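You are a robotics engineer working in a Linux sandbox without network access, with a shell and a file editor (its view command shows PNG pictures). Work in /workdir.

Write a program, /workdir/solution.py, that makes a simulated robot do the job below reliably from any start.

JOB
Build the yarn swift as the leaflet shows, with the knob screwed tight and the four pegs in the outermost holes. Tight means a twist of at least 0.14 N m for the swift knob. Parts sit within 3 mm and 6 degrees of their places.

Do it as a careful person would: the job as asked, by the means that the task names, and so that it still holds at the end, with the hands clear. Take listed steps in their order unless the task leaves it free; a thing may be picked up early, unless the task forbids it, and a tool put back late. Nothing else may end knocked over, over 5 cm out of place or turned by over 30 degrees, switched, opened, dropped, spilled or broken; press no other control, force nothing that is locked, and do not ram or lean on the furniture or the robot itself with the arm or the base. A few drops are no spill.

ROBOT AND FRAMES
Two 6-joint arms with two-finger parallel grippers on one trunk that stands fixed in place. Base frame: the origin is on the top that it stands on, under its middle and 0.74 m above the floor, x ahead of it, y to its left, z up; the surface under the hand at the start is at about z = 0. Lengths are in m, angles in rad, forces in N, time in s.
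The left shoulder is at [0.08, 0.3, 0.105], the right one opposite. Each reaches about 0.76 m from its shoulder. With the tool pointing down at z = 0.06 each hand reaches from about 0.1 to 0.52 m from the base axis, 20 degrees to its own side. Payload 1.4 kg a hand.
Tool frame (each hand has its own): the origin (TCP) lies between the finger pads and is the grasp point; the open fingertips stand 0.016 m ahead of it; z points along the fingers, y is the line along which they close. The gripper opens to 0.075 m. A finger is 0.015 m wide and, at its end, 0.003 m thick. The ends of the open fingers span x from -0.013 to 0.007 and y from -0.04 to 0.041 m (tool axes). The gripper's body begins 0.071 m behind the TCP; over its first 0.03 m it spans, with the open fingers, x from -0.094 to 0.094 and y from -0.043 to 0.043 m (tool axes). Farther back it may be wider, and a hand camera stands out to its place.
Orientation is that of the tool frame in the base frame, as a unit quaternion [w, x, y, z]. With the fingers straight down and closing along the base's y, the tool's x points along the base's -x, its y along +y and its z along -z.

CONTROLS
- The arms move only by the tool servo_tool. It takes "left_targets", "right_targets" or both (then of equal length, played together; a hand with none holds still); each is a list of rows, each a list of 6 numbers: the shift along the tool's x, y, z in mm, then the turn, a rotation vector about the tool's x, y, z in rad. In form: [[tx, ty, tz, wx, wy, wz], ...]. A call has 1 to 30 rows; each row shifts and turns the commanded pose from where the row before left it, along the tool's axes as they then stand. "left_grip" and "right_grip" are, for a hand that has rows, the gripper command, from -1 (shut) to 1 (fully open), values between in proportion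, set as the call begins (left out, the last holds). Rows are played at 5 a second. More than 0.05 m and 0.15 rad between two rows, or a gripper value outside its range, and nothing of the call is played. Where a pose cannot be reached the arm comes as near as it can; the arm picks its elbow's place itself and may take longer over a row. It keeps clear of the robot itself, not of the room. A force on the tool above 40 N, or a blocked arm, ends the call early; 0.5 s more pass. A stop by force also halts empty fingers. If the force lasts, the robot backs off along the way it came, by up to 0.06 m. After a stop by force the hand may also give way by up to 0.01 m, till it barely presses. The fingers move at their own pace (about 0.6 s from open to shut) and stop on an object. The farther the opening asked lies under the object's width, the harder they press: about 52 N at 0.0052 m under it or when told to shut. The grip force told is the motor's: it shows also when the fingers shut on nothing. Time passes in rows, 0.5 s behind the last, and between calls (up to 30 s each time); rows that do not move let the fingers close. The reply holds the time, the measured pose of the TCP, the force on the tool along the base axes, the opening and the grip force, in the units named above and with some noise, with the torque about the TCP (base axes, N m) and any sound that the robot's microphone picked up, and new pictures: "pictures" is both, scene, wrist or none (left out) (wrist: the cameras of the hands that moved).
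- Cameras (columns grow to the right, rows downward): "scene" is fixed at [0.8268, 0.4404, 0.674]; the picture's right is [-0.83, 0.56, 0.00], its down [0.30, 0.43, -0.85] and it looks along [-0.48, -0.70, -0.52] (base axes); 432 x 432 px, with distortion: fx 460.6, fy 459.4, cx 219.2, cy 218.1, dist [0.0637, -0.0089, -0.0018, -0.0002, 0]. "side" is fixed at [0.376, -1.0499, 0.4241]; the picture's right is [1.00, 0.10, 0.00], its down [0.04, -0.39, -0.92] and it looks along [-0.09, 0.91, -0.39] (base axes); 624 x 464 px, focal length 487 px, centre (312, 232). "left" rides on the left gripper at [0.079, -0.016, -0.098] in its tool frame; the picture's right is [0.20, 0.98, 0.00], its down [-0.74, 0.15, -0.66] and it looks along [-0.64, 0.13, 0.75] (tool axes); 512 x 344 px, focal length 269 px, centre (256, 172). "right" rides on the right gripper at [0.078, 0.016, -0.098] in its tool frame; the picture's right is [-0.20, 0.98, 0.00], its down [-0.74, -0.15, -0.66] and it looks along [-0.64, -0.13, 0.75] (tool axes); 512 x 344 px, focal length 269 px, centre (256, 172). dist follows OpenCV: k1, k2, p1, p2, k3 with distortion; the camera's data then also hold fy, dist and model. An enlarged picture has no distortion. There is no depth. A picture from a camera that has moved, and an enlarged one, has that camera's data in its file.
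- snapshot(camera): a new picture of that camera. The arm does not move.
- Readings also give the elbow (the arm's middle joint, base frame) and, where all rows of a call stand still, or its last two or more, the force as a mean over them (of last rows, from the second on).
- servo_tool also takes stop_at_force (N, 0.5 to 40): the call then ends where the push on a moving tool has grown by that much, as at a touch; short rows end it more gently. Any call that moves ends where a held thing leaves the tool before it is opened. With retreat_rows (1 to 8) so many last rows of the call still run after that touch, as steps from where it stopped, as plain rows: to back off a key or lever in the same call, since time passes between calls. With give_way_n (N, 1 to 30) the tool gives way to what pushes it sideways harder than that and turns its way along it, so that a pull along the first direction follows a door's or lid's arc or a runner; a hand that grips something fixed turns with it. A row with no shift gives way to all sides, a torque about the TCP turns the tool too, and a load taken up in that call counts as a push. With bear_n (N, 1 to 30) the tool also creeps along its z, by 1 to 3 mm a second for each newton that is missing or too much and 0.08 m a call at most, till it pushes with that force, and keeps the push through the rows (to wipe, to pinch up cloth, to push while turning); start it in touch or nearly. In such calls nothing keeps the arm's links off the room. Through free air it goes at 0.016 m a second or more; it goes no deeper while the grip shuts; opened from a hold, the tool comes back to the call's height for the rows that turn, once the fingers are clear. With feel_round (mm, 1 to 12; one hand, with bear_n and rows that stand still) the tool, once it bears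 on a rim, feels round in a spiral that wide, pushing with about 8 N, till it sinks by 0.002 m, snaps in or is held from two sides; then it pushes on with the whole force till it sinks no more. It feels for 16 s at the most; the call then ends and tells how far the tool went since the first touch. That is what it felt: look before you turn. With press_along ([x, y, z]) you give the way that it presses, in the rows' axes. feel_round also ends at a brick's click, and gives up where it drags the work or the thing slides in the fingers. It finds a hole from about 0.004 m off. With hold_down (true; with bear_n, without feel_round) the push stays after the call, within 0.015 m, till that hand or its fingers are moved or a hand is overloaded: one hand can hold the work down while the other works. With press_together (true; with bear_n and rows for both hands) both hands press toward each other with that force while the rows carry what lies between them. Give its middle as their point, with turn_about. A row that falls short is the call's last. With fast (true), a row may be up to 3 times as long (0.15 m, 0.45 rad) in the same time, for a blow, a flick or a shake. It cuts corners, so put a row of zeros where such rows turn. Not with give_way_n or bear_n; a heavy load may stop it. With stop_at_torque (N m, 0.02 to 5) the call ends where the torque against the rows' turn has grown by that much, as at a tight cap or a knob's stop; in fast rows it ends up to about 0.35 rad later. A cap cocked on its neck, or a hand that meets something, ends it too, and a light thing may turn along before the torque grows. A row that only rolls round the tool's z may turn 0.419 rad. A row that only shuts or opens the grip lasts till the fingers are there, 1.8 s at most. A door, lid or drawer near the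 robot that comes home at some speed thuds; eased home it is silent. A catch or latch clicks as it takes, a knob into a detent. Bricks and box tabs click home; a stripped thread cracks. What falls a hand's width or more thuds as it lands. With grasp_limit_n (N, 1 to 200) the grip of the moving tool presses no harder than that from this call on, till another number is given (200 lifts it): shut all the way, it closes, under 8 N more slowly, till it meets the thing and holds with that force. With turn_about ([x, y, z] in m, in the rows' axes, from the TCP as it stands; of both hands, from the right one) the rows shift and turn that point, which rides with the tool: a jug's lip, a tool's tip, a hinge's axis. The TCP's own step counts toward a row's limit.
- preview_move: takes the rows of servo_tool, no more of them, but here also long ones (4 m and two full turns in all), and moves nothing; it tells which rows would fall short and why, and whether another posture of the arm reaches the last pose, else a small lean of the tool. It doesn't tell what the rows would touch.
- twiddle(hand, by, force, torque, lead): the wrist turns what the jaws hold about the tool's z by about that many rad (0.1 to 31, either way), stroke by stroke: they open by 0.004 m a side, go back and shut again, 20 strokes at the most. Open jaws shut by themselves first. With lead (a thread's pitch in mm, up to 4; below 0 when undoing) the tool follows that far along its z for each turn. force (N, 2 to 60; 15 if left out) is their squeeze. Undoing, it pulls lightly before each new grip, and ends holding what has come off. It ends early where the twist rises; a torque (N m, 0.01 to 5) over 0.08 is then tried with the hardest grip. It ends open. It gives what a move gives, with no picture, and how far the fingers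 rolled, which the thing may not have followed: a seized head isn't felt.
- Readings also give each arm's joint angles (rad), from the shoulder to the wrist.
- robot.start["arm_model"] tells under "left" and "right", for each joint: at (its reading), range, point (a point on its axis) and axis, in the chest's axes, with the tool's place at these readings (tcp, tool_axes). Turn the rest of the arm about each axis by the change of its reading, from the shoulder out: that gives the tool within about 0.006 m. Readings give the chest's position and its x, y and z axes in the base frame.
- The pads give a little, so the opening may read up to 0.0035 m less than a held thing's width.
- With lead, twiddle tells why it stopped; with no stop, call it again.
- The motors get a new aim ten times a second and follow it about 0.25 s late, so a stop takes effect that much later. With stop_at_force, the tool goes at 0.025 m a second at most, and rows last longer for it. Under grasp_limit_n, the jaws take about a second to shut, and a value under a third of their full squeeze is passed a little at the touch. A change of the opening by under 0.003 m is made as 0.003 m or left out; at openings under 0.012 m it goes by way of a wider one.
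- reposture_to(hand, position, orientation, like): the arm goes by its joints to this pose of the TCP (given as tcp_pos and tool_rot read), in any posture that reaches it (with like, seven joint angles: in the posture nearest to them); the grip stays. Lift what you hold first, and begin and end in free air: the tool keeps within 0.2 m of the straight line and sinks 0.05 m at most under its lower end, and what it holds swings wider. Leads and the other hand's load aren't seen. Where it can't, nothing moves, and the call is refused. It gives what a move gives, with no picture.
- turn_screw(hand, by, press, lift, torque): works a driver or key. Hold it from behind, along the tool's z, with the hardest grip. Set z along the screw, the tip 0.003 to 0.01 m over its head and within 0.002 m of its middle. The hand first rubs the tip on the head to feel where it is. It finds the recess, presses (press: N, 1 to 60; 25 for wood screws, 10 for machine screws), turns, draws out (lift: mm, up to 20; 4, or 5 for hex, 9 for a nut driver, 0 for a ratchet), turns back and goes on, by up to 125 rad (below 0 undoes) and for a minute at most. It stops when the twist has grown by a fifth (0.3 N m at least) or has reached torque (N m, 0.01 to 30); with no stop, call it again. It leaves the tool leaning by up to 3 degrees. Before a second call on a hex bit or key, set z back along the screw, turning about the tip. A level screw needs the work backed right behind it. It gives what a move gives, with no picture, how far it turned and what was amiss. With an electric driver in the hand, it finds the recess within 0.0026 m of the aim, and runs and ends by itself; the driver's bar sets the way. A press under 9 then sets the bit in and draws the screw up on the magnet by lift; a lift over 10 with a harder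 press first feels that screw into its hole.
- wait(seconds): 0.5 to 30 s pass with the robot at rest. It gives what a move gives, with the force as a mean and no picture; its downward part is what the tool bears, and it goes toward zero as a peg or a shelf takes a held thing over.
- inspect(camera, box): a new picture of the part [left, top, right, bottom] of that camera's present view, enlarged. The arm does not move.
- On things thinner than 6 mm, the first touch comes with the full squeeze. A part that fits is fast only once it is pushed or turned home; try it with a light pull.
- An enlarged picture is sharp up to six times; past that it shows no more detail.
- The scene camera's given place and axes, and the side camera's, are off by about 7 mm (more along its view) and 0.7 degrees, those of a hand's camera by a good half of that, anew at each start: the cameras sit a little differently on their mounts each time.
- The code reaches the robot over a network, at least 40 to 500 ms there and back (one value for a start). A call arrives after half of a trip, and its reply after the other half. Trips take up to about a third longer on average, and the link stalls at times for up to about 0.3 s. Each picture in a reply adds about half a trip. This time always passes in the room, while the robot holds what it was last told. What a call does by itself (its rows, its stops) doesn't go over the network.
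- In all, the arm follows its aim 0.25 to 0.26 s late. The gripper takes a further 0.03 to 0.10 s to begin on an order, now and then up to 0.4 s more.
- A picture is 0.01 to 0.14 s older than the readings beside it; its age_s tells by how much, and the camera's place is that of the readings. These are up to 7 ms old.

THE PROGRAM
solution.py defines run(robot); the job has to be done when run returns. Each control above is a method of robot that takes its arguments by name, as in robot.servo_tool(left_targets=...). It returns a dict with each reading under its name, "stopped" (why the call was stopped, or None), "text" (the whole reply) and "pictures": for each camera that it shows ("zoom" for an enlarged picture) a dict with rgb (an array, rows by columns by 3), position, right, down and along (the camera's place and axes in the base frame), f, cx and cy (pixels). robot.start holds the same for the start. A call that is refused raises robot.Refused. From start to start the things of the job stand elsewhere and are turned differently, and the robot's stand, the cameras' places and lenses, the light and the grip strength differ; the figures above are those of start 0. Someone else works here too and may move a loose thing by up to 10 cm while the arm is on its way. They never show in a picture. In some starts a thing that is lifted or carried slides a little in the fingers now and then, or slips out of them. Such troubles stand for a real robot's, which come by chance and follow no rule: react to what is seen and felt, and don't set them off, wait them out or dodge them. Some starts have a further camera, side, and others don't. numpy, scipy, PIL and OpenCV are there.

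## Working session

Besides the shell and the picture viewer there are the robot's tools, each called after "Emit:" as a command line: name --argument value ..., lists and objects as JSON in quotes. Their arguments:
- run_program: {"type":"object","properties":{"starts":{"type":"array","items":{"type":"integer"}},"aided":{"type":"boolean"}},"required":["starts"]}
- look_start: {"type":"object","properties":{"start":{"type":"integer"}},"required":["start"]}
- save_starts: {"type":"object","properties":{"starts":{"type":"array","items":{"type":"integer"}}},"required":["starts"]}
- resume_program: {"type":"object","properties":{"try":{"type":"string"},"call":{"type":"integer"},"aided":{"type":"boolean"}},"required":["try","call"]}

Start 0 reads:
clock: 0.0
left_tcp_pos: [0.397, 0.2945, 0.1154]
left_tool_rot: [-0.007, -0.003, 1.0, -0.005]
left_ft_force: [0.3, -0.7, -0.2]
left_torque: [-0.02, 0.0, -0.04]
left_width: 0.075
left_grip_force: 0.1
left_joint angles: [0.009, 0.438, 0.0, 1.328, 1.388, 1.56, 0.016]
left_elbow: [0.192, 0.299, 0.3439]
right_tcp_pos: [0.3979, -0.2943, 0.1228]
right_tool_rot: [-0.01, 0.002, 1.0, 0.005]
right_ft_force: [-1.4, 0.0, 0.3]
right_torque: [0.01, -0.01, 0.03]
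right_width: 0.075
right_grip_force: 0.0
right_joint angles: [0.01, 0.452, 0.0, 1.283, 1.428, 1.56, 0.016]
right_elbow: [0.195, -0.299, 0.343]
chest position: [0.0, -0.0002, 0.105]
chest axes: [[1.0, 0.0, 0.0], [0.0, 1.0, 0.0], [0.0, 0.0, 1.0]]
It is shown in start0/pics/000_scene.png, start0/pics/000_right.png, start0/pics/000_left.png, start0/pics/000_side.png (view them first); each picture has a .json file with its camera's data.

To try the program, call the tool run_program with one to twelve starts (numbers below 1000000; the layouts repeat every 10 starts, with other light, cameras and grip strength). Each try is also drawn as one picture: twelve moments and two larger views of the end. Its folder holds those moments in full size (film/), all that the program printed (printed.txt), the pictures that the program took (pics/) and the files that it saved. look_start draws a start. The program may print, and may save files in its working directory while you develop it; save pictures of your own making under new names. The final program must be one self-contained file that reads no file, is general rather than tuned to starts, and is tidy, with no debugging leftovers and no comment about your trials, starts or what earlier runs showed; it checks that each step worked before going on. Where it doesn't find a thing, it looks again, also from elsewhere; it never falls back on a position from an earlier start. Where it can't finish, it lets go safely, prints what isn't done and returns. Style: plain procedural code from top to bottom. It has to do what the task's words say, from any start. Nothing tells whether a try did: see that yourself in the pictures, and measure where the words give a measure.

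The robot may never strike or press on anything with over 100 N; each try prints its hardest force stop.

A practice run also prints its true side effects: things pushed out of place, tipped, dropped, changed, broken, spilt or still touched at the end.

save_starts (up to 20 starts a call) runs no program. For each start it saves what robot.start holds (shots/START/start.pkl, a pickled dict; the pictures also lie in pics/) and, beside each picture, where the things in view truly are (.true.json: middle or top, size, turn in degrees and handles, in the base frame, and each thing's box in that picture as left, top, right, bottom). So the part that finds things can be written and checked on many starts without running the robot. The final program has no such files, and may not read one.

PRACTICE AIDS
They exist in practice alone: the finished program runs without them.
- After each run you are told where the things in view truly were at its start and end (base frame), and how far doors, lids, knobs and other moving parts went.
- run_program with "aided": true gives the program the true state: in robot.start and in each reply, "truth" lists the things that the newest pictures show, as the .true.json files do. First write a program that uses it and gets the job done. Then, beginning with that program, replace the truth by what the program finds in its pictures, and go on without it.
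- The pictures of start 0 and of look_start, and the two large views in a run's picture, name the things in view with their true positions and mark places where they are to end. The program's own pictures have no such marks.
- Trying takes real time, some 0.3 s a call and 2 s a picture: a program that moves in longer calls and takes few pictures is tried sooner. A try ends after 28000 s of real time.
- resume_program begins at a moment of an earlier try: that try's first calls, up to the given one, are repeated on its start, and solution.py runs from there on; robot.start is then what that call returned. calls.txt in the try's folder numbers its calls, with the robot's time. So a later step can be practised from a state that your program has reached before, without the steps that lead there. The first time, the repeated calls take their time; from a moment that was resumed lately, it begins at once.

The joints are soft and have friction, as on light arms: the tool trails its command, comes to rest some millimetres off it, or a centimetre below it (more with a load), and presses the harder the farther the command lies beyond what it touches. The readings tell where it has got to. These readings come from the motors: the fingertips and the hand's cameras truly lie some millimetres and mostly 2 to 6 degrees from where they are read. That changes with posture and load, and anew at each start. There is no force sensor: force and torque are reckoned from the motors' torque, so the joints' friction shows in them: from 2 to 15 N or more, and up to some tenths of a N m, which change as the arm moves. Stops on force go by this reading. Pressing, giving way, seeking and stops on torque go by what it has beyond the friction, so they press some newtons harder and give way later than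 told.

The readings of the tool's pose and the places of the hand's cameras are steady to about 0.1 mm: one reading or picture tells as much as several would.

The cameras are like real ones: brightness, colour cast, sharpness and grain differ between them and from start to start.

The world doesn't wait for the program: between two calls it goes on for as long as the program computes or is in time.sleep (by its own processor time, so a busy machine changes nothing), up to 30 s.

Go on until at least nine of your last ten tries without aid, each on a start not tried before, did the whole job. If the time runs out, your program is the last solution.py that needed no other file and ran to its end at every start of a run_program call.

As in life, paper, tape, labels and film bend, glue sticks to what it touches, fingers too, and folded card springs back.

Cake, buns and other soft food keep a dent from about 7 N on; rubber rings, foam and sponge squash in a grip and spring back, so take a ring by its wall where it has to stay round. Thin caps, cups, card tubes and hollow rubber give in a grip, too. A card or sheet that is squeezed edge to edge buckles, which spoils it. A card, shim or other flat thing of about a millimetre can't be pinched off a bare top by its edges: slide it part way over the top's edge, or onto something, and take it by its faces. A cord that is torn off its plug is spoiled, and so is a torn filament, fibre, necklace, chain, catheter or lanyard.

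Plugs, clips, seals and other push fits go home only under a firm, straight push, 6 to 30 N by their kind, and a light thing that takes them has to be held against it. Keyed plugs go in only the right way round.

```bash
cd /workdir; ls -laR . | head -50; cat start0/pics/*.json; nproc; free -g; python3 -V; pip list 2>/dev/null
```

```text
.:
total 16
drwxr-xr-x  4 agent agent 4096 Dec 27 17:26 .
drwxr-xr-x 22 root  root  4096 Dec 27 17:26 ..
drwxr-xr-x  2 agent agent 4096 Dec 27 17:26 pics
drwxr-xr-x  3 agent agent 4096 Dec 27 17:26 start0

./pics:
total 8
drwxr-xr-x 2 agent agent 4096 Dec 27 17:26 .
drwxr-xr-x 4 agent agent 4096 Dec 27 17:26 ..

./start0:
total 12
drwxr-xr-x 3 agent agent 4096 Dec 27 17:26 .
drwxr-xr-x 4 agent agent 4096 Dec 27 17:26 ..
drwxr-xr-x 2 agent agent 4096 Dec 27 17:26 pics

./start0/pics:
total 1216
drwxr-xr-x 2 agent agent   4096 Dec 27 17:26 .
drwxr-xr-x 3 agent agent   4096 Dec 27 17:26 ..
-rw-r--r-- 1 agent agent    198 Jan  1  1970 000_left.json
-rw-r--r-- 1 agent agent 186886 Jan  1  1970 000_left.png
-rw-r--r-- 1 agent agent    198 Jan  1  1970 000_right.json
-rw-r--r-- 1 agent agent 253013 Jan  1  1970 000_right.png
-rw-r--r-- 1 agent agent    276 Jan  1  1970 000_scene.json
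-rw-r--r-- 1 agent agent 310957 Jan  1  1970 000_scene.png
-rw-r--r-- 1 agent agent    197 Jan  1  1970 000_side.json
-rw-r--r-- 1 agent agent 465077 Jan  1  1970 000_side.png
{"position": [0.3189, 0.2786, 0.2139], "right": [-0.2085, 0.978, -0.0055], "down": [0.7466, 0.1628, 0.6449], "along": [0.6317, 0.1304, -0.7643], "f": 268.8, "cx": 256.0, "cy": 172.0, "age_s": 0.042}{"position": [0.3216, -0.2785, 0.2211], "right": [0.2085, 0.978, 0.0078], "down": [0.7506, -0.1651, 0.6398], "along": [0.627, -0.1275, -0.7685], "f": 268.8, "cx": 256.0, "cy": 172.0, "age_s": 0.043}{"position": [0.8268, 0.4404, 0.674], "right": [-0.8259, 0.5638, 0.0], "down": [0.2951, 0.4323, -0.852], "along": [-0.4804, -0.7037, -0.5235], "f": 460.6, "cx": 219.2, "cy": 218.1, "fy": 459.4, "dist": [0.0637, -0.0089, -0.0018, -0.0002, 0], "model": "radial", "age_s": 0.035}{"position": [0.376, -1.0499, 0.4241], "right": [0.9952, 0.0983, 0.0], "down": [0.0387, -0.3917, -0.9193], "along": [-0.0903, 0.9148, -0.3936], "f": 487.0, "cx": 312.0, "cy": 232.0, "age_s": 0.046}2
               total        used        free      shared  buff/cache   available
Mem:               3           0           3           0           0           3
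Swap:              0           0           0
Python 3.13.15
```

View /workdir/start0/pics/000_scene.png

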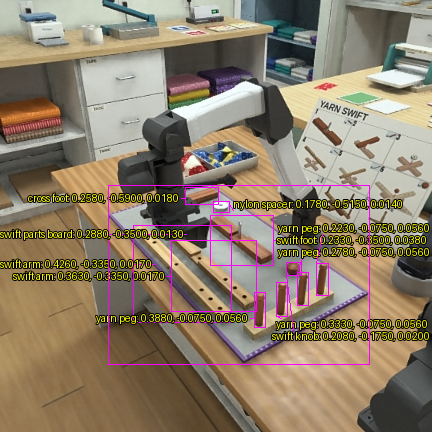

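View /workdir/start0/pics/000_right.png

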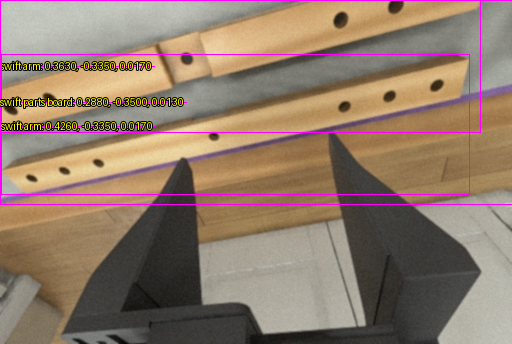

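View /workdir/start0/pics/000_left.png

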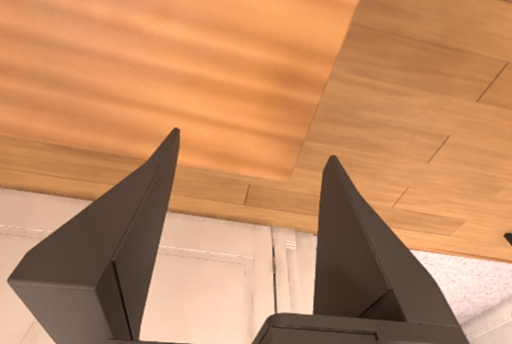

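View /workdir/start0/pics/000_side.png

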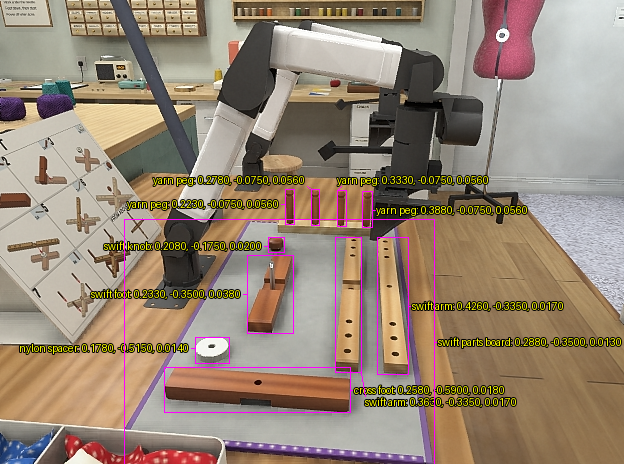

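Emit:
save_starts --starts '[0,1,2,3,4,5,6,7,8,9,10,11,12,13,14,15,16,17,18,19]'

```text
shots/0: start.pkl, pics/000_scene.true.json, pics/000_right.true.json, pics/000_left.true.json, pics/000_side.true.json
shots/1: start.pkl, pics/000_scene.true.json, pics/000_right.true.json, pics/000_left.true.json, pics/000_side.true.json
shots/2: start.pkl, pics/000_scene.true.json, pics/000_right.true.json, pics/000_left.true.json, pics/000_side.true.json
shots/3: start.pkl, pics/000_scene.true.json, pics/000_right.true.json, pics/000_left.true.json, pics/000_side.true.json
shots/4: start.pkl, pics/000_scene.true.json, pics/000_right.true.json, pics/000_left.true.json, pics/000_side.true.json
shots/5: start.pkl, pics/000_scene.true.json, pics/000_right.true.json, pics/000_left.true.json, pics/000_side.true.json
shots/6: start.pkl, pics/000_scene.true.json, pics/000_right.true.json, pics/000_left.true.json, pics/000_side.true.json
shots/7: start.pkl, pics/000_scene.true.json, pics/000_right.true.json, pics/000_left.true.json, pics/000_side.true.json
shots/8: start.pkl, pics/000_scene.true.json, pics/000_right.true.json, pics/000_left.true.json, pics/000_side.true.json
shots/9: start.pkl, pics/000_scene.true.json, pics/000_right.true.json, pics/000_left.true.json, pics/000_side.true.json
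shots/10: start.pkl, pics/000_scene.true.json, pics/000_right.true.json, pics/000_left.true.json, pics/000_side.true.json
shots/11: start.pkl, pics/000_scene.true.json, pics/000_right.true.json, pics/000_left.true.json, pics/000_side.true.json
shots/12: start.pkl, pics/000_scene.true.json, pics/000_right.true.json, pics/000_left.true.json, pics/000_side.true.json
shots/13: start.pkl, pics/000_scene.true.json, pics/000_right.true.json, pics/000_left.true.json, pics/000_side.true.json
shots/14: start.pkl, pics/000_scene.true.json, pics/000_right.true.json, pics/000_left.true.json, pics/000_side.true.json
shots/15: start.pkl, pics/000_scene.true.json, pics/000_right.true.json, pics/000_left.true.json, pics/000_side.true.json
shots/16: start.pkl, pics/000_scene.true.json, pics/000_right.true.json, pics/000_left.true.json, pics/000_side.true.json
shots/17: start.pkl, pics/000_scene.true.json, pics/000_right.true.json, pics/000_left.true.json, pics/000_side.true.json
shots/18: start.pkl, pics/000_scene.true.json, pics/000_right.true.json, pics/000_left.true.json, pics/000_side.true.json
shots/19: start.pkl, pics/000_scene.true.json, pics/000_right.true.json, pics/000_left.true.json, pics/000_side.true.json
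```

```bash
cd /workdir; ls -R shots | head -40; cat shots/0/pics/*.true.json | head -300; python3 -c "import cv2, scipy, numpy, PIL; print(cv2.__version__, scipy.__version__, numpy.__version__, PIL.__version__)"; python3 -c "import matplotlib"; which gcc
```

```text
shots:
0
1
10
11
12
13
14
15
16
17
18
19
2
3
4
5
6
7
8
9

shots/0:
pics
start.pkl

shots/0/pics:
000_left.json
000_left.png
000_left.true.json
000_right.json
000_right.png
000_right.true.json
000_scene.json
000_scene.png
000_scene.true.json
000_side.json
000_side.png
000_side.true.json

{"time_s": 0.0, "things": [{"name": "swift foot", "centre": [0.233, -0.35, 0.038], "size": [0.22, 0.036, 0.06], "yaw": 90.0, "tilt": 0, "foot_top_z": [0.008, 0.069]}, {"name": "cross foot", "centre": [0.258, -0.59, 0.018], "size": [0.22, 0.036, 0.02], "yaw": -180.0, "tilt": 180, "foot_top_z": [0.008, 0.028]}, {"name": "nylon spacer", "centre": [0.178, -0.515, 0.014], "size": [0.044, 0.042, 0.012], "yaw": -90.0, "tilt": 0, "foot_top_z": [0.008, 0.02]}, {"name": "swift arm", "centre": [0.363, -0.335, 0.017], "size": [0.4, 0.03, 0.018], "yaw": 90.0, "tilt": 0, "foot_top_z": [0.008, 0.026]}, {"name": "swift arm", "centre": [0.426, -0.335, 0.017], "size": [0.4, 0.03, 0.018], "yaw": 90.0, "tilt": 180, "foot_top_z": [0.008, 0.026]}, {"name": "yarn peg", "centre": [0.388, -0.075, 0.056], "size": [0.017, 0.017, 0.092], "yaw": -90.0, "tilt": 0, "foot_top_z": [0.01, 0.102]}, {"name": "yarn peg", "centre": [0.333, -0.075, 0.056], "size": [0.017, 0.017, 0.092], "yaw": -90.0, "tilt": 0, "foot_top_z": [0.01, 0.102]}, {"name": "yarn peg", "centre": [0.278, -0.075, 0.056], "size": [0.017, 0.017, 0.092], "yaw": -90.0, "tilt": 0, "foot_top_z": [0.01, 0.102]}, {"name": "yarn peg", "centre": [0.223, -0.075, 0.056], "size": [0.017, 0.017, 0.092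], "yaw": -90.0, "tilt": 0, "foot_top_z": [0.01, 0.102]}, {"name": "swift knob", "centre": [0.208, -0.175, 0.02], "size": [0.032, 0.032, 0.023], "yaw": -90.0, "tilt": 0, "foot_top_z": [0.008, 0.031]}, {"name": "swift parts board", "centre": [0.288, -0.35, 0.013], "size": [0.64, 0.34, 0.026], "yaw": 90.0, "tilt": 0, "foot_top_z": [0.0, 0.026]}]}{"time_s": 0.0, "things": [{"name": "swift foot", "centre": [0.233, -0.35, 0.038], "size": [0.22, 0.036, 0.06], "yaw": 90.0, "tilt": 0, "foot_top_z": [0.008, 0.069]}, {"name": "cross foot", "centre": [0.258, -0.59, 0.018], "size": [0.22, 0.036, 0.02], "yaw": -180.0, "tilt": 180, "foot_top_z": [0.008, 0.028]}, {"name": "nylon spacer", "centre": [0.178, -0.515, 0.014], "size": [0.044, 0.042, 0.012], "yaw": -90.0, "tilt": 0, "foot_top_z": [0.008, 0.02]}, {"name": "swift arm", "centre": [0.363, -0.335, 0.017], "size": [0.4, 0.03, 0.018], "yaw": 90.0, "tilt": 0, "foot_top_z": [0.008, 0.026], "box": [0, 0, 480, 132]}, {"name": "swift arm", "centre": [0.426, -0.335, 0.017], "size": [0.4, 0.03, 0.018], "yaw": 90.0, "tilt": 180, "foot_top_z": [0.008, 0.026], "box": [1, 54, 469, 194]}, {"name": "yarn peg", "centre": [0.388, -0.075, 0.056], "size": [0.017, 0.017, 0.092], "yaw": -90.0, "tilt": 0, "foot_top_z": [0.01, 0.102]}, {"name": "yarn peg", "centre": [0.333, -0.075, 0.056], "size": [0.017, 0.017, 0.092], "yaw": -90.0, "tilt": 0, "foot_top_z": [0.01, 0.102]}, {"name": "yarn peg", "centre": [0.278, -0.075, 0.056], "size": [0.017, 0.017, 0.092], "yaw": -90.0, "tilt": 0, "foot_top_z": [0.01, 0.102]}, {"name": "yarn peg", "centre": [0.223, -0.075, 0.056], "size": [0.017, 0.017, 0.092], "yaw": -90.0, "tilt": 0, "foot_top_z": [0.01, 0.102]}, {"name": "swift knob", "centre": [0.208, -0.175, 0.02], "size": [0.032, 0.032, 0.023], "yaw": -90.0, "tilt":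 0, "foot_top_z": [0.008, 0.031]}, {"name": "swift parts board", "centre": [0.288, -0.35, 0.013], "size": [0.64, 0.34, 0.026], "yaw": 90.0, "tilt": 0, "foot_top_z": [0.0, 0.026], "box": [0, 0, 512, 204]}]}{"time_s": 0.0, "things": [{"name": "swift foot", "centre": [0.233, -0.35, 0.038], "size": [0.22, 0.036, 0.06], "yaw": 90.0, "tilt": 0, "foot_top_z": [0.008, 0.069], "box": [210, 215, 273, 265]}, {"name": "cross foot", "centre": [0.258, -0.59, 0.018], "size": [0.22, 0.036, 0.02], "yaw": -180.0, "tilt": 180, "foot_top_z": [0.008, 0.028], "box": [185, 187, 218, 204]}, {"name": "nylon spacer", "centre": [0.178, -0.515, 0.014], "size": [0.044, 0.042, 0.012], "yaw": -90.0, "tilt": 0, "foot_top_z": [0.008, 0.02], "box": [213, 201, 229, 212]}, {"name": "swift arm", "centre": [0.363, -0.335, 0.017], "size": [0.4, 0.03, 0.018], "yaw": 90.0, "tilt": 0, "foot_top_z": [0.008, 0.026], "box": [171, 240, 256, 311]}, {"name": "swift arm", "centre": [0.426, -0.335, 0.017], "size": [0.4, 0.03, 0.018], "yaw": 90.0, "tilt": 180, "foot_top_z": [0.008, 0.026], "box": [133, 225, 231, 322]}, {"name": "yarn peg", "centre": [0.388, -0.075, 0.056], "size": [0.017, 0.017, 0.092], "yaw": -90.0, "tilt": 0, "foot_top_z": [0.01, 0.102], "box": [254, 292, 265, 327]}, {"name": "yarn peg", "centre": [0.333, -0.075, 0.056], "size": [0.017, 0.017, 0.092], "yaw": -90.0, "tilt": 0, "foot_top_z": [0.01, 0.102], "box": [276, 282, 287, 316]}, {"name": "yarn peg", "centre": [0.278, -0.075, 0.056], "size": [0.017, 0.017, 0.092], "yaw": -90.0, "tilt": 0, "foot_top_z": [0.01, 0.102], "box": [297, 272, 308, 305]}, {"name": "yarn peg", "centre": [0.223, -0.075, 0.056], "size": [0.017, 0.017, 0.092], "yaw": -90.0, "tilt": 0, "foot_top_z": [0.01, 0.102], "box": [316, 263, 328, 295]}, {"name": "swift knob", "centre": [0.208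, -0.175, 0.02], "size": [0.032, 0.032, 0.023], "yaw": -90.0, "tilt": 0, "foot_top_z": [0.008, 0.031], "box": [286, 262, 301, 275]}, {"name": "swift parts board", "centre": [0.288, -0.35, 0.013], "size": [0.64, 0.34, 0.026], "yaw": 90.0, "tilt": 0, "foot_top_z": [0.0, 0.026], "box": [108, 185, 369, 364]}]}{"time_s": 0.0, "things": [{"name": "swift foot", "centre": [0.233, -0.35, 0.038], "size": [0.22, 0.036, 0.06], "yaw": 90.0, "tilt": 0, "foot_top_z": [0.008, 0.069], "box": [247, 255, 293, 333]}, {"name": "cross foot", "centre": [0.258, -0.59, 0.018], "size": [0.22, 0.036, 0.02], "yaw": -180.0, "tilt": 180, "foot_top_z": [0.008, 0.028], "box": [164, 367, 350, 412]}, {"name": "nylon spacer", "centre": [0.178, -0.515, 0.014], "size": [0.044, 0.042, 0.012], "yaw": -90.0, "tilt": 0, "foot_top_z": [0.008, 0.02], "box": [195, 337, 229, 363]}, {"name": "swift arm", "centre": [0.363, -0.335, 0.017], "size": [0.4, 0.03, 0.018], "yaw": 90.0, "tilt": 0, "foot_top_z": [0.008, 0.026], "box": [335, 237, 361, 372]}, {"name": "swift arm", "centre": [0.426, -0.335, 0.017], "size": [0.4, 0.03, 0.018], "yaw": 90.0, "tilt": 180, "foot_top_z": [0.008, 0.026], "box": [377, 237, 408, 374]}, {"name": "yarn peg", "centre": [0.388, -0.075, 0.056], "size": [0.017, 0.017, 0.092], "yaw": -90.0, "tilt": 0, "foot_top_z": [0.01, 0.102], "box": [362, 191, 372, 227]}, {"name": "yarn peg", "centre": [0.333, -0.075, 0.056], "size": [0.017, 0.017, 0.092], "yaw": -90.0, "tilt": 0, "foot_top_z": [0.01, 0.102], "box": [337, 190, 346, 226]}, {"name": "yarn peg", "centre": [0.278, -0.075, 0.056], "size": [0.017, 0.017, 0.092], "yaw": -90.0, "tilt": 0, "foot_top_z": [0.01, 0.102], "box": [311, 189, 319, 225]}, {"name": "yarn peg", "centre": [0.223, -0.075, 0.056], "size": [0.017, 0.017, 0.092], "yaw": -90.0, "tilt":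 0, "foot_top_z": [0.01, 0.102], "box": [285, 189, 294, 224]}, {"name": "swift knob", "centre": [0.208, -0.175, 0.02], "size": [0.032, 0.032, 0.023], "yaw": -90.0, "tilt": 0, "foot_top_z": [0.008, 0.031], "box": [268, 237, 284, 252]}, {"name": "swift parts board", "centre": [0.288, -0.35, 0.013], "size": [0.64, 0.34, 0.026], "yaw": 90.0, "tilt": 0, "foot_top_z": [0.0, 0.026], "box": [124, 219, 434, 464]}]}4.12.0 1.16.1 2.3.5 12.3.0Traceback (most recent call last):
  File "<string>", line 1, in <module>
    import matplotlib
ModuleNotFoundError: No module named 'matplotlib'
which: no gcc in (/usr/local/sbin:/usr/local/bin:/usr/sbin:/usr/bin:/sbin:/bin)
```

```bash
cd /workdir; cat > show.py <<'E'
import json,pickle,sys
for s in range(20):
    st=pickle.load(open(f'shots/{s}/start.pkl','rb'))
    t=json.load(open(f'shots/{s}/pics/000_scene.true.json'))
    print('==',s,list(st['pictures']),'scene',st['pictures']['scene']['position'],st['pictures']['scene']['rgb'].shape, 'side',st['pictures']['side']['position'], st['left_tcp_pos'], st['right_tcp_pos'])
    if s<11:
      for th in t['things']:
        print('  ',th['name'],th['centre'],th['size'],th['yaw'],th['tilt'])
st=pickle.load(open(f'shots/0/start.pkl','rb'))
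for k,v in st.items():
    if k!='pictures': print(k,v)
print({k:v for k,v in st['pictures']['right'].items() if k!='rgb'})
E
python3 show.py
```

```text
== 0 ['scene', 'right', 'left', 'side'] scene [0.8268 0.4404 0.674 ] (432, 432, 3) side [ 0.376  -1.0499  0.4241] [0.397, 0.2945, 0.1154] [0.3979, -0.2943, 0.1228]
   swift foot [0.233, -0.35, 0.038] [0.22, 0.036, 0.06] 90.0 0
   cross foot [0.258, -0.59, 0.018] [0.22, 0.036, 0.02] -180.0 180
   nylon spacer [0.178, -0.515, 0.014] [0.044, 0.042, 0.012] -90.0 0
   swift arm [0.363, -0.335, 0.017] [0.4, 0.03, 0.018] 90.0 0
   swift arm [0.426, -0.335, 0.017] [0.4, 0.03, 0.018] 90.0 180
   yarn peg [0.388, -0.075, 0.056] [0.017, 0.017, 0.092] -90.0 0
   yarn peg [0.333, -0.075, 0.056] [0.017, 0.017, 0.092] -90.0 0
   yarn peg [0.278, -0.075, 0.056] [0.017, 0.017, 0.092] -90.0 0
   yarn peg [0.223, -0.075, 0.056] [0.017, 0.017, 0.092] -90.0 0
   swift knob [0.208, -0.175, 0.02] [0.032, 0.032, 0.023] -90.0 0
   swift parts board [0.288, -0.35, 0.013] [0.64, 0.34, 0.026] 90.0 0
== 1 ['scene', 'right', 'left', 'side'] scene [0.5966 0.5784 1.1933] (432, 432, 3) side [ 0.4999 -1.0505  0.3374] [0.3976, 0.2951, 0.1053] [0.3977, -0.2949, 0.1221]
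   swift foot [0.233, -0.35, 0.038] [0.22, 0.036, 0.06] 90.0 0
   cross foot [0.258, -0.59, 0.018] [0.22, 0.036, 0.02] -180.0 180
   nylon spacer [0.178, -0.515, 0.014] [0.044, 0.042, 0.012] -90.0 0
   swift arm [0.363, -0.335, 0.017] [0.4, 0.03, 0.018] 90.0 0
   swift arm [0.426, -0.335, 0.017] [0.4, 0.03, 0.018] 90.0 180
   yarn peg [0.388, -0.075, 0.056] [0.017, 0.017, 0.092] -90.0 0
   yarn peg [0.333, -0.075, 0.056] [0.017, 0.017, 0.092] -90.0 0
   yarn peg [0.278, -0.075, 0.056] [0.017, 0.017, 0.092] -90.0 0
   yarn peg [0.223, -0.075, 0.056] [0.017, 0.017, 0.092] -90.0 0
   swift knob [0.208, -0.175, 0.02] [0.032, 0.032, 0.023] -90.0 0
   swift parts board [0.288, -0.35, 0.013] [0.64, 0.34, 0.026] 90.0 0
== 2 ['scene', 'right', 'left', 'side'] scene [0.9048 0.7331 0.8738] (432, 432, 3) side [ 1.2277 -0.9412  0.4527] [0.3974, 0.2947, 0.1151] [0.3973, -0.2951, 0.1227]
   swift foot [0.233, -0.3, 0.038] [0.22, 0.036, 0.06] 90.0 0
   cross foot [0.258, -0.54, 0.018] [0.22, 0.036, 0.02] -180.0 180
   nylon spacer [0.178, -0.465, 0.014] [0.044, 0.042, 0.012] -90.0 0
   swift arm [0.363, -0.285, 0.017] [0.4, 0.03, 0.018] 90.0 0
   swift arm [0.426, -0.285, 0.017] [0.4, 0.03, 0.018] 90.0 180
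   yarn peg [0.388, -0.025, 0.056] [0.017, 0.017, 0.092] -90.0 0
   yarn peg [0.333, -0.025, 0.056] [0.017, 0.017, 0.092] -90.0 0
   yarn peg [0.278, -0.025, 0.056] [0.017, 0.017, 0.092] -90.0 0
   yarn peg [0.223, -0.025, 0.056] [0.017, 0.017, 0.092] -90.0 0
   swift knob [0.208, -0.125, 0.02] [0.032, 0.032, 0.023] -90.0 0
   swift parts board [0.288, -0.3, 0.013] [0.64, 0.34, 0.026] 90.0 0
   crate sign [0.179, 0.09, -0.203] [0.048, 0.006, 0.095] 90.0 0
   cross wall [0.211, -0.07, -0.217] [0.206, 0.006, 0.05] 90.0 0
== 3 ['scene', 'right', 'left', 'side'] scene [0.4022 0.4393 0.8928] (432, 432, 3) side [ 0.2719 -1.0206  0.5217] [0.3982, 0.2936, 0.1147] [0.3974, -0.2952, 0.1224]
   swift foot [0.233, -0.35, 0.038] [0.22, 0.036, 0.06] 90.0 0
   cross foot [0.258, -0.59, 0.018] [0.22, 0.036, 0.02] 180.0 180
   nylon spacer [0.178, -0.515, 0.014] [0.044, 0.042, 0.012] -90.0 0
   swift arm [0.363, -0.335, 0.017] [0.4, 0.03, 0.018] 90.0 0
   swift arm [0.426, -0.335, 0.017] [0.4, 0.03, 0.018] 90.0 180
   yarn peg [0.388, -0.075, 0.056] [0.017, 0.017, 0.092] -90.0 0
   yarn peg [0.333, -0.075, 0.056] [0.017, 0.017, 0.092] -90.0 0
   yarn peg [0.278, -0.075, 0.056] [0.017, 0.017, 0.092] -90.0 0
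   yarn peg [0.223, -0.075, 0.056] [0.017, 0.017, 0.092] -90.0 0
   swift knob [0.208, -0.175, 0.02] [0.032, 0.032, 0.023] -90.0 0
   swift parts board [0.288, -0.35, 0.013] [0.64, 0.34, 0.026] 90.0 0
== 4 ['scene', 'right', 'left', 'side'] scene [0.7768 0.6393 1.0981] (432, 432, 3) side [ 0.2294 -1.0012  0.4986] [0.3975, 0.2944, 0.1153] [0.3975, -0.2943, 0.1226]
   swift foot [0.233, -0.3, 0.038] [0.22, 0.036, 0.06] 90.0 0
   cross foot [0.258, -0.54, 0.018] [0.22, 0.036, 0.02] -180.0 180
   nylon spacer [0.178, -0.465, 0.014] [0.044, 0.042, 0.012] -90.0 0
   swift arm [0.363, -0.285, 0.017] [0.4, 0.03, 0.018] 90.0 0
   swift arm [0.426, -0.285, 0.017] [0.4, 0.03, 0.018] 90.0 180
   yarn peg [0.388, -0.025, 0.056] [0.017, 0.017, 0.092] -90.0 0
   yarn peg [0.333, -0.025, 0.056] [0.017, 0.017, 0.092] -90.0 0
   yarn peg [0.278, -0.025, 0.056] [0.017, 0.017, 0.092] -90.0 0
   yarn peg [0.223, -0.025, 0.056] [0.017, 0.017, 0.092] -90.0 0
   swift knob [0.208, -0.125, 0.02] [0.032, 0.032, 0.023] -90.0 0
   swift parts board [0.288, -0.3, 0.013] [0.64, 0.34, 0.026] 90.0 0
== 5 ['scene', 'right', 'left', 'side'] scene [0.469 0.425 0.943] (432, 432, 3) side [ 0.5353 -0.9849  0.5408] [0.3969, 0.2948, 0.1151] [0.3979, -0.2947, 0.1225]
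   swift foot [0.233, -0.3, 0.038] [0.22, 0.036, 0.06] 90.0 0
   cross foot [0.258, -0.54, 0.018] [0.22, 0.036, 0.02] 180.0 180
   nylon spacer [0.178, -0.465, 0.014] [0.044, 0.042, 0.012] -90.0 0
   swift arm [0.363, -0.285, 0.017] [0.4, 0.03, 0.018] 90.0 0
   swift arm [0.426, -0.285, 0.017] [0.4, 0.03, 0.018] 90.0 180
   yarn peg [0.388, -0.025, 0.056] [0.017, 0.017, 0.092] -90.0 0
   yarn peg [0.333, -0.025, 0.056] [0.017, 0.017, 0.092] -90.0 0
   yarn peg [0.278, -0.025, 0.056] [0.017, 0.017, 0.092] -90.0 0
   yarn peg [0.223, -0.025, 0.056] [0.017, 0.017, 0.092] -90.0 0
   swift knob [0.208, -0.125, 0.02] [0.032, 0.032, 0.023] -90.0 0
   swift parts board [0.288, -0.3, 0.013] [0.64, 0.34, 0.026] 90.0 0
== 6 ['scene', 'right', 'left', 'side'] scene [0.569  0.511  0.7793] (432, 432, 3) side [ 0.8255 -1.7288  0.4611] [0.3978, 0.2947, 0.1154] [0.3978, -0.2944, 0.1229]
   swift foot [0.233, -0.35, 0.038] [0.22, 0.036, 0.06] 90.0 0
   cross foot [0.258, -0.59, 0.018] [0.22, 0.036, 0.02] -180.0 180
   nylon spacer [0.178, -0.515, 0.014] [0.044, 0.042, 0.012] -90.0 0
   swift arm [0.363, -0.335, 0.017] [0.4, 0.03, 0.018] 90.0 0
   swift arm [0.426, -0.335, 0.017] [0.4, 0.03, 0.018] 90.0 180
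   yarn peg [0.388, -0.075, 0.056] [0.017, 0.017, 0.092] -90.0 0
   yarn peg [0.333, -0.075, 0.056] [0.017, 0.017, 0.092] -90.0 0
   yarn peg [0.278, -0.075, 0.056] [0.017, 0.017, 0.092] -90.0 0
   yarn peg [0.223, -0.075, 0.056] [0.017, 0.017, 0.092] -90.0 0
   swift knob [0.208, -0.175, 0.02] [0.032, 0.032, 0.023] -90.0 0
   swift parts board [0.288, -0.35, 0.013] [0.64, 0.34, 0.026] 90.0 0
== 7 ['scene', 'right', 'left', 'side'] scene [0.6435 0.4514 0.8511] (432, 432, 3) side [ 0.3546 -1.0608  0.3374] [0.3984, 0.2952, 0.1154] [0.398, -0.2946, 0.1232]
   swift foot [0.233, -0.3, 0.038] [0.22, 0.036, 0.06] 90.0 0
   cross foot [0.258, -0.54, 0.018] [0.22, 0.036, 0.02] 180.0 180
   nylon spacer [0.178, -0.465, 0.014] [0.044, 0.042, 0.012] -90.0 0
   swift arm [0.363, -0.285, 0.017] [0.4, 0.03, 0.018] 90.0 0
   swift arm [0.426, -0.285, 0.017] [0.4, 0.03, 0.018] 90.0 180
   yarn peg [0.388, -0.025, 0.056] [0.017, 0.017, 0.092] -90.0 0
   yarn peg [0.333, -0.025, 0.056] [0.017, 0.017, 0.092] -90.0 0
   yarn peg [0.278, -0.025, 0.056] [0.017, 0.017, 0.092] -90.0 0
   yarn peg [0.223, -0.025, 0.056] [0.017, 0.017, 0.092] -90.0 0
   swift knob [0.208, -0.125, 0.02] [0.032, 0.032, 0.023] -90.0 0
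   swift parts board [0.288, -0.3, 0.013] [0.64, 0.34, 0.026] 90.0 0
== 8 ['scene', 'right', 'left', 'side'] scene [0.4883 0.4153 0.9256] (432, 432, 3) side [ 0.5881 -0.9672  0.4995] [0.3981, 0.2942, 0.1155] [0.3987, -0.2948, 0.1224]
   swift foot [0.233, -0.3, 0.038] [0.22, 0.036, 0.06] 90.0 0
   cross foot [0.258, -0.54, 0.018] [0.22, 0.036, 0.02] -180.0 180
   nylon spacer [0.178, -0.465, 0.014] [0.044, 0.042, 0.012] -90.0 0
   swift arm [0.363, -0.285, 0.017] [0.4, 0.03, 0.018] 90.0 0
   swift arm [0.426, -0.285, 0.017] [0.4, 0.03, 0.018] 90.0 180
   yarn peg [0.388, -0.025, 0.056] [0.017, 0.017, 0.092] -90.0 0
   yarn peg [0.333, -0.025, 0.056] [0.017, 0.017, 0.092] -90.0 0
   yarn peg [0.278, -0.025, 0.056] [0.017, 0.017, 0.092] -90.0 0
   yarn peg [0.223, -0.025, 0.056] [0.017, 0.017, 0.092] -90.0 0
   swift knob [0.208, -0.125, 0.02] [0.032, 0.032, 0.023] -90.0 0
   swift parts board [0.288, -0.3, 0.013] [0.64, 0.34, 0.026] 90.0 0
== 9 ['scene', 'right', 'left', 'side'] scene [ 0.3818 -0.9126  0.72  ] (432, 432, 3) side [0.814  0.5327 0.5529] [0.3974, 0.2946, 0.1156] [0.3976, -0.2953, 0.1229]
   swift foot [0.233, -0.35, 0.038] [0.22, 0.036, 0.06] 90.0 0
   cross foot [0.258, -0.59, 0.018] [0.22, 0.036, 0.02] -180.0 180
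   nylon spacer [0.178, -0.515, 0.014] [0.044, 0.042, 0.012] -90.0 0
   swift arm [0.363, -0.335, 0.017] [0.4, 0.03, 0.018] 90.0 0
   swift arm [0.426, -0.335, 0.017] [0.4, 0.03, 0.018] 90.0 180
   yarn peg [0.388, -0.075, 0.056] [0.017, 0.017, 0.092] -90.0 0
   yarn peg [0.333, -0.075, 0.056] [0.017, 0.017, 0.092] -90.0 0
   yarn peg [0.278, -0.075, 0.056] [0.017, 0.017, 0.092] -90.0 0
   yarn peg [0.223, -0.075, 0.056] [0.017, 0.017, 0.092] -90.0 0
   swift knob [0.208, -0.175, 0.02] [0.032, 0.032, 0.023] -90.0 0
   swift parts board [0.288, -0.35, 0.013] [0.64, 0.34, 0.026] 90.0 0
== 10 ['scene', 'right', 'left', 'side'] scene [ 0.4663 -0.9001  0.7201] (432, 432, 3) side [ 0.0952 -1.3596  0.5554] [0.3971, 0.2944, 0.1154] [0.3976, -0.2942, 0.1227]
   swift foot [0.233, -0.35, 0.038] [0.22, 0.036, 0.06] 90.0 0
   cross foot [0.258, -0.59, 0.018] [0.22, 0.036, 0.02] -180.0 180
   nylon spacer [0.178, -0.515, 0.014] [0.044, 0.042, 0.012] -90.0 0
   swift arm [0.363, -0.335, 0.017] [0.4, 0.03, 0.018] 90.0 0
   swift arm [0.426, -0.335, 0.017] [0.4, 0.03, 0.018] 90.0 180
   yarn peg [0.388, -0.075, 0.056] [0.017, 0.017, 0.092] -90.0 0
   yarn peg [0.333, -0.075, 0.056] [0.017, 0.017, 0.092] -90.0 0
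   yarn peg [0.278, -0.075, 0.056] [0.017, 0.017, 0.092] -90.0 0
   yarn peg [0.223, -0.075, 0.056] [0.017, 0.017, 0.092] -90.0 0
   swift knob [0.208, -0.175, 0.02] [0.032, 0.032, 0.023] -90.0 0
   swift parts board [0.288, -0.35, 0.013] [0.64, 0.34, 0.026] 90.0 0
== 11 ['scene', 'right', 'left', 'side'] scene [0.3579 0.5726 0.7588] (432, 432, 3) side [ 0.4499 -1.0503  0.3874] [0.3975, 0.2949, 0.105] [0.398, -0.2951, 0.122]
== 12 ['scene', 'right', 'left', 'side'] scene [0.7166 0.5128 0.6741] (432, 432, 3) side [ 1.293  -0.8634  0.4436] [0.3975, 0.2946, 0.1152] [0.3974, -0.2949, 0.1227]
== 13 ['scene', 'right', 'left', 'side'] scene [0.821  0.4532 0.662 ] (432, 432, 3) side [ 0.0942 -1.0461  0.3316] [0.3982, 0.2936, 0.1144] [0.3973, -0.2951, 0.1223]
== 14 ['scene', 'right', 'left', 'side'] scene [ 0.4653 -0.9229  0.6499] (432, 432, 3) side [ 1.4318 -1.3307  0.5531] [0.3977, 0.2943, 0.1153] [0.3977, -0.2941, 0.1229]
== 15 ['scene', 'right', 'left', 'side'] scene [1.1936 0.9573 1.1538] (432, 432, 3) side [ 0.3387 -1.0367  0.4714] [0.3976, 0.2951, 0.1152] [0.3984, -0.2951, 0.1227]
== 16 ['scene', 'right', 'left', 'side'] scene [0.5961 0.5013 0.7777] (432, 432, 3) side [ 0.5533 -0.9795  0.5404] [0.398, 0.2948, 0.1151] [0.3978, -0.2944, 0.1231]
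== 17 ['scene', 'right', 'left', 'side'] scene [ 0.3878 -0.9342  0.6779] (432, 432, 3) side [1.1239 0.7383 0.6888] [0.398, 0.2952, 0.1153] [0.398, -0.2949, 0.1229]
== 18 ['scene', 'right', 'left', 'side'] scene [0.3609 0.5365 0.8402] (432, 432, 3) side [ 0.1904 -1.3178  0.6656] [0.3983, 0.2944, 0.1156] [0.3989, -0.2949, 0.1225]
== 19 ['scene', 'right', 'left', 'side'] scene [ 0.4096 -0.854   0.7915] (432, 432, 3) side [ 0.7476 -1.6275  0.8658] [0.3974, 0.2947, 0.1159] [0.3975, -0.2951, 0.1228]
stopped None
text clock: 0.0
left_tcp_pos: [0.397, 0.2945, 0.1154]
left_tool_rot: [-0.007, -0.003, 1.0, -0.005]
left_ft_force: [0.3, -0.7, -0.2]
left_torque: [-0.02, 0.0, -0.04]
left_width: 0.075
left_grip_force: 0.1
left_joint angles: [0.009, 0.438, 0.0, 1.328, 1.388, 1.56, 0.016]
left_elbow: [0.192, 0.299, 0.3439]
right_tcp_pos: [0.3979, -0.2943, 0.1228]
right_tool_rot: [-0.01, 0.002, 1.0, 0.005]
right_ft_force: [-1.4, 0.0, 0.3]
right_torque: [0.01, -0.01, 0.03]
right_width: 0.075
right_grip_force: 0.0
right_joint angles: [0.01, 0.452, 0.0, 1.283, 1.428, 1.56, 0.016]
right_elbow: [0.195, -0.299, 0.343]
chest position: [0.0, -0.0002, 0.105]
chest axes: [[1.0, 0.0, 0.0], [0.0, 1.0, 0.0], [0.0, 0.0, 1.0]]
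clock 0.0
left_tcp_pos [0.397, 0.2945, 0.1154]
left_tool_rot [-0.007, -0.003, 1.0, -0.005]
left_ft_force [0.3, -0.7, -0.2]
left_torque [-0.02, 0.0, -0.04]
left_width 0.075
left_grip_force 0.1
left_joint angles [0.009, 0.438, 0.0, 1.328, 1.388, 1.56, 0.016]
left_elbow [0.192, 0.299, 0.3439]
right_tcp_pos [0.3979, -0.2943, 0.1228]
right_tool_rot [-0.01, 0.002, 1.0, 0.005]
right_ft_force [-1.4, 0.0, 0.3]
right_torque [0.01, -0.01, 0.03]
right_width 0.075
right_grip_force 0.0
right_joint angles [0.01, 0.452, 0.0, 1.283, 1.428, 1.56, 0.016]
right_elbow [0.195, -0.299, 0.343]
chest position [0.0, -0.0002, 0.105]
chest axes [[1.0, 0.0, 0.0], [0.0, 1.0, 0.0], [0.0, 0.0, 1.0]]
arm_model {'left': {'at': [0.0096, 0.43878, 0.0, 1.32802, 1.38823, 1.56085, 0.01536], 'range': [[-2.58309, 3.01942], [-1.53589, 2.05949], [0.0, 0.0], [0.03491, 3.05433], [-1.53589, 1.53589], [0.03491, 3.10669], [-2.05949, 2.05949]], 'point': [[0.06, 0.3, -0.0409], [0.08, 0.2998, 0.0], [0.08, 0.2998, 0.0], [0.1922, 0.2987, 0.239], [0.4442, 0.2963, 0.2501], [0.4826, 0.2959, 0.1756], [0.4427, 0.296, 0.1409]], 'axis': [[0.0, 0.0, -1.0], [0.0096, 1.0, 0.0], [0.0, 0.0, 0.0], [0.0096, 1.0, 0.0], [0.0096, 1.0, 0.0], [0.9999, -0.0096, -0.0135], [0.0136, 0.0098, 0.9999]], 'slides': [False, False, False, False, False, False, False], 'tcp': [0.3969, 0.2944, 0.0105], 'tool_axes': [[-0.9999, -0.0058, 0.0136], [-0.0059, 0.9999, -0.0098], [-0.0136, -0.0098, -0.9999]]}, 'right': {'at': [0.00995, 0.45152, 0.0, 1.28212, 1.4275, 1.55998, 0.01536], 'range': [[-2.58309, 3.01942], [-1.53589, 2.05949], [0.0, 0.0], [0.03491, 3.05433], [-1.53589, 1.53589], [0.03491, 3.10669], [-2.05949, 2.05949]], 'point': [[0.06, -0.3, -0.0409], [0.08, -0.2998, 0.0], [0.08, -0.2998, 0.0], [0.1952, -0.2986, 0.2376], [0.4466, -0.2961, 0.2571], [0.4847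, -0.2957, 0.1823], [0.4445, -0.2958, 0.1478]], 'axis': [[0.0, 0.0, 1.0], [-0.01, 1.0, 0.0], [0.0, 0.0, 0.0], [-0.01, 1.0, 0.0], [-0.01, 1.0, 0.0], [-0.9998, -0.01, 0.0195], [-0.0196, 0.0107, -0.9998]], 'slides': [False, False, False, False, False, False, False], 'tcp': [0.3979, -0.2941, 0.0177], 'tool_axes': [[-0.9998, 0.0054, 0.0197], [0.0056, 0.9999, 0.0106], [-0.0196, 0.0107, -0.9998]]}}
{'position': array([ 0.3216, -0.2785,  0.2211]), 'right': array([0.2085, 0.978 , 0.0078]), 'down': array([ 0.7506, -0.1651,  0.6398]), 'along': array([ 0.627 , -0.1275, -0.7685]), 'f': 268.8, 'cx': 256.0, 'cy': 172.0, 'age_s': 0.043}
```

```bash
cd /workdir; cat > mont.py <<'E'
import pickle,numpy as np,cv2
for cam,cols,sc in (('scene',4,1),('side',3,1),('right',3,1)):
    ims=[]
    for s in range(12):
        st=pickle.load(open(f'shots/{s}/start.pkl','rb'))
        im=st['pictures'][cam]['rgb'][:,:,::-1].copy()
        cv2.putText(im,str(s),(5,20),0,0.7,(0,0,255),2)
        ims.append(im)
    rows=[np.hstack(ims[i:i+cols]) for i in range(0,12,cols)]
    cv2.imwrite(f'pics/m_{cam}.png',np.vstack(rows))
E
python3 mont.py
```

```text
(no output)
```

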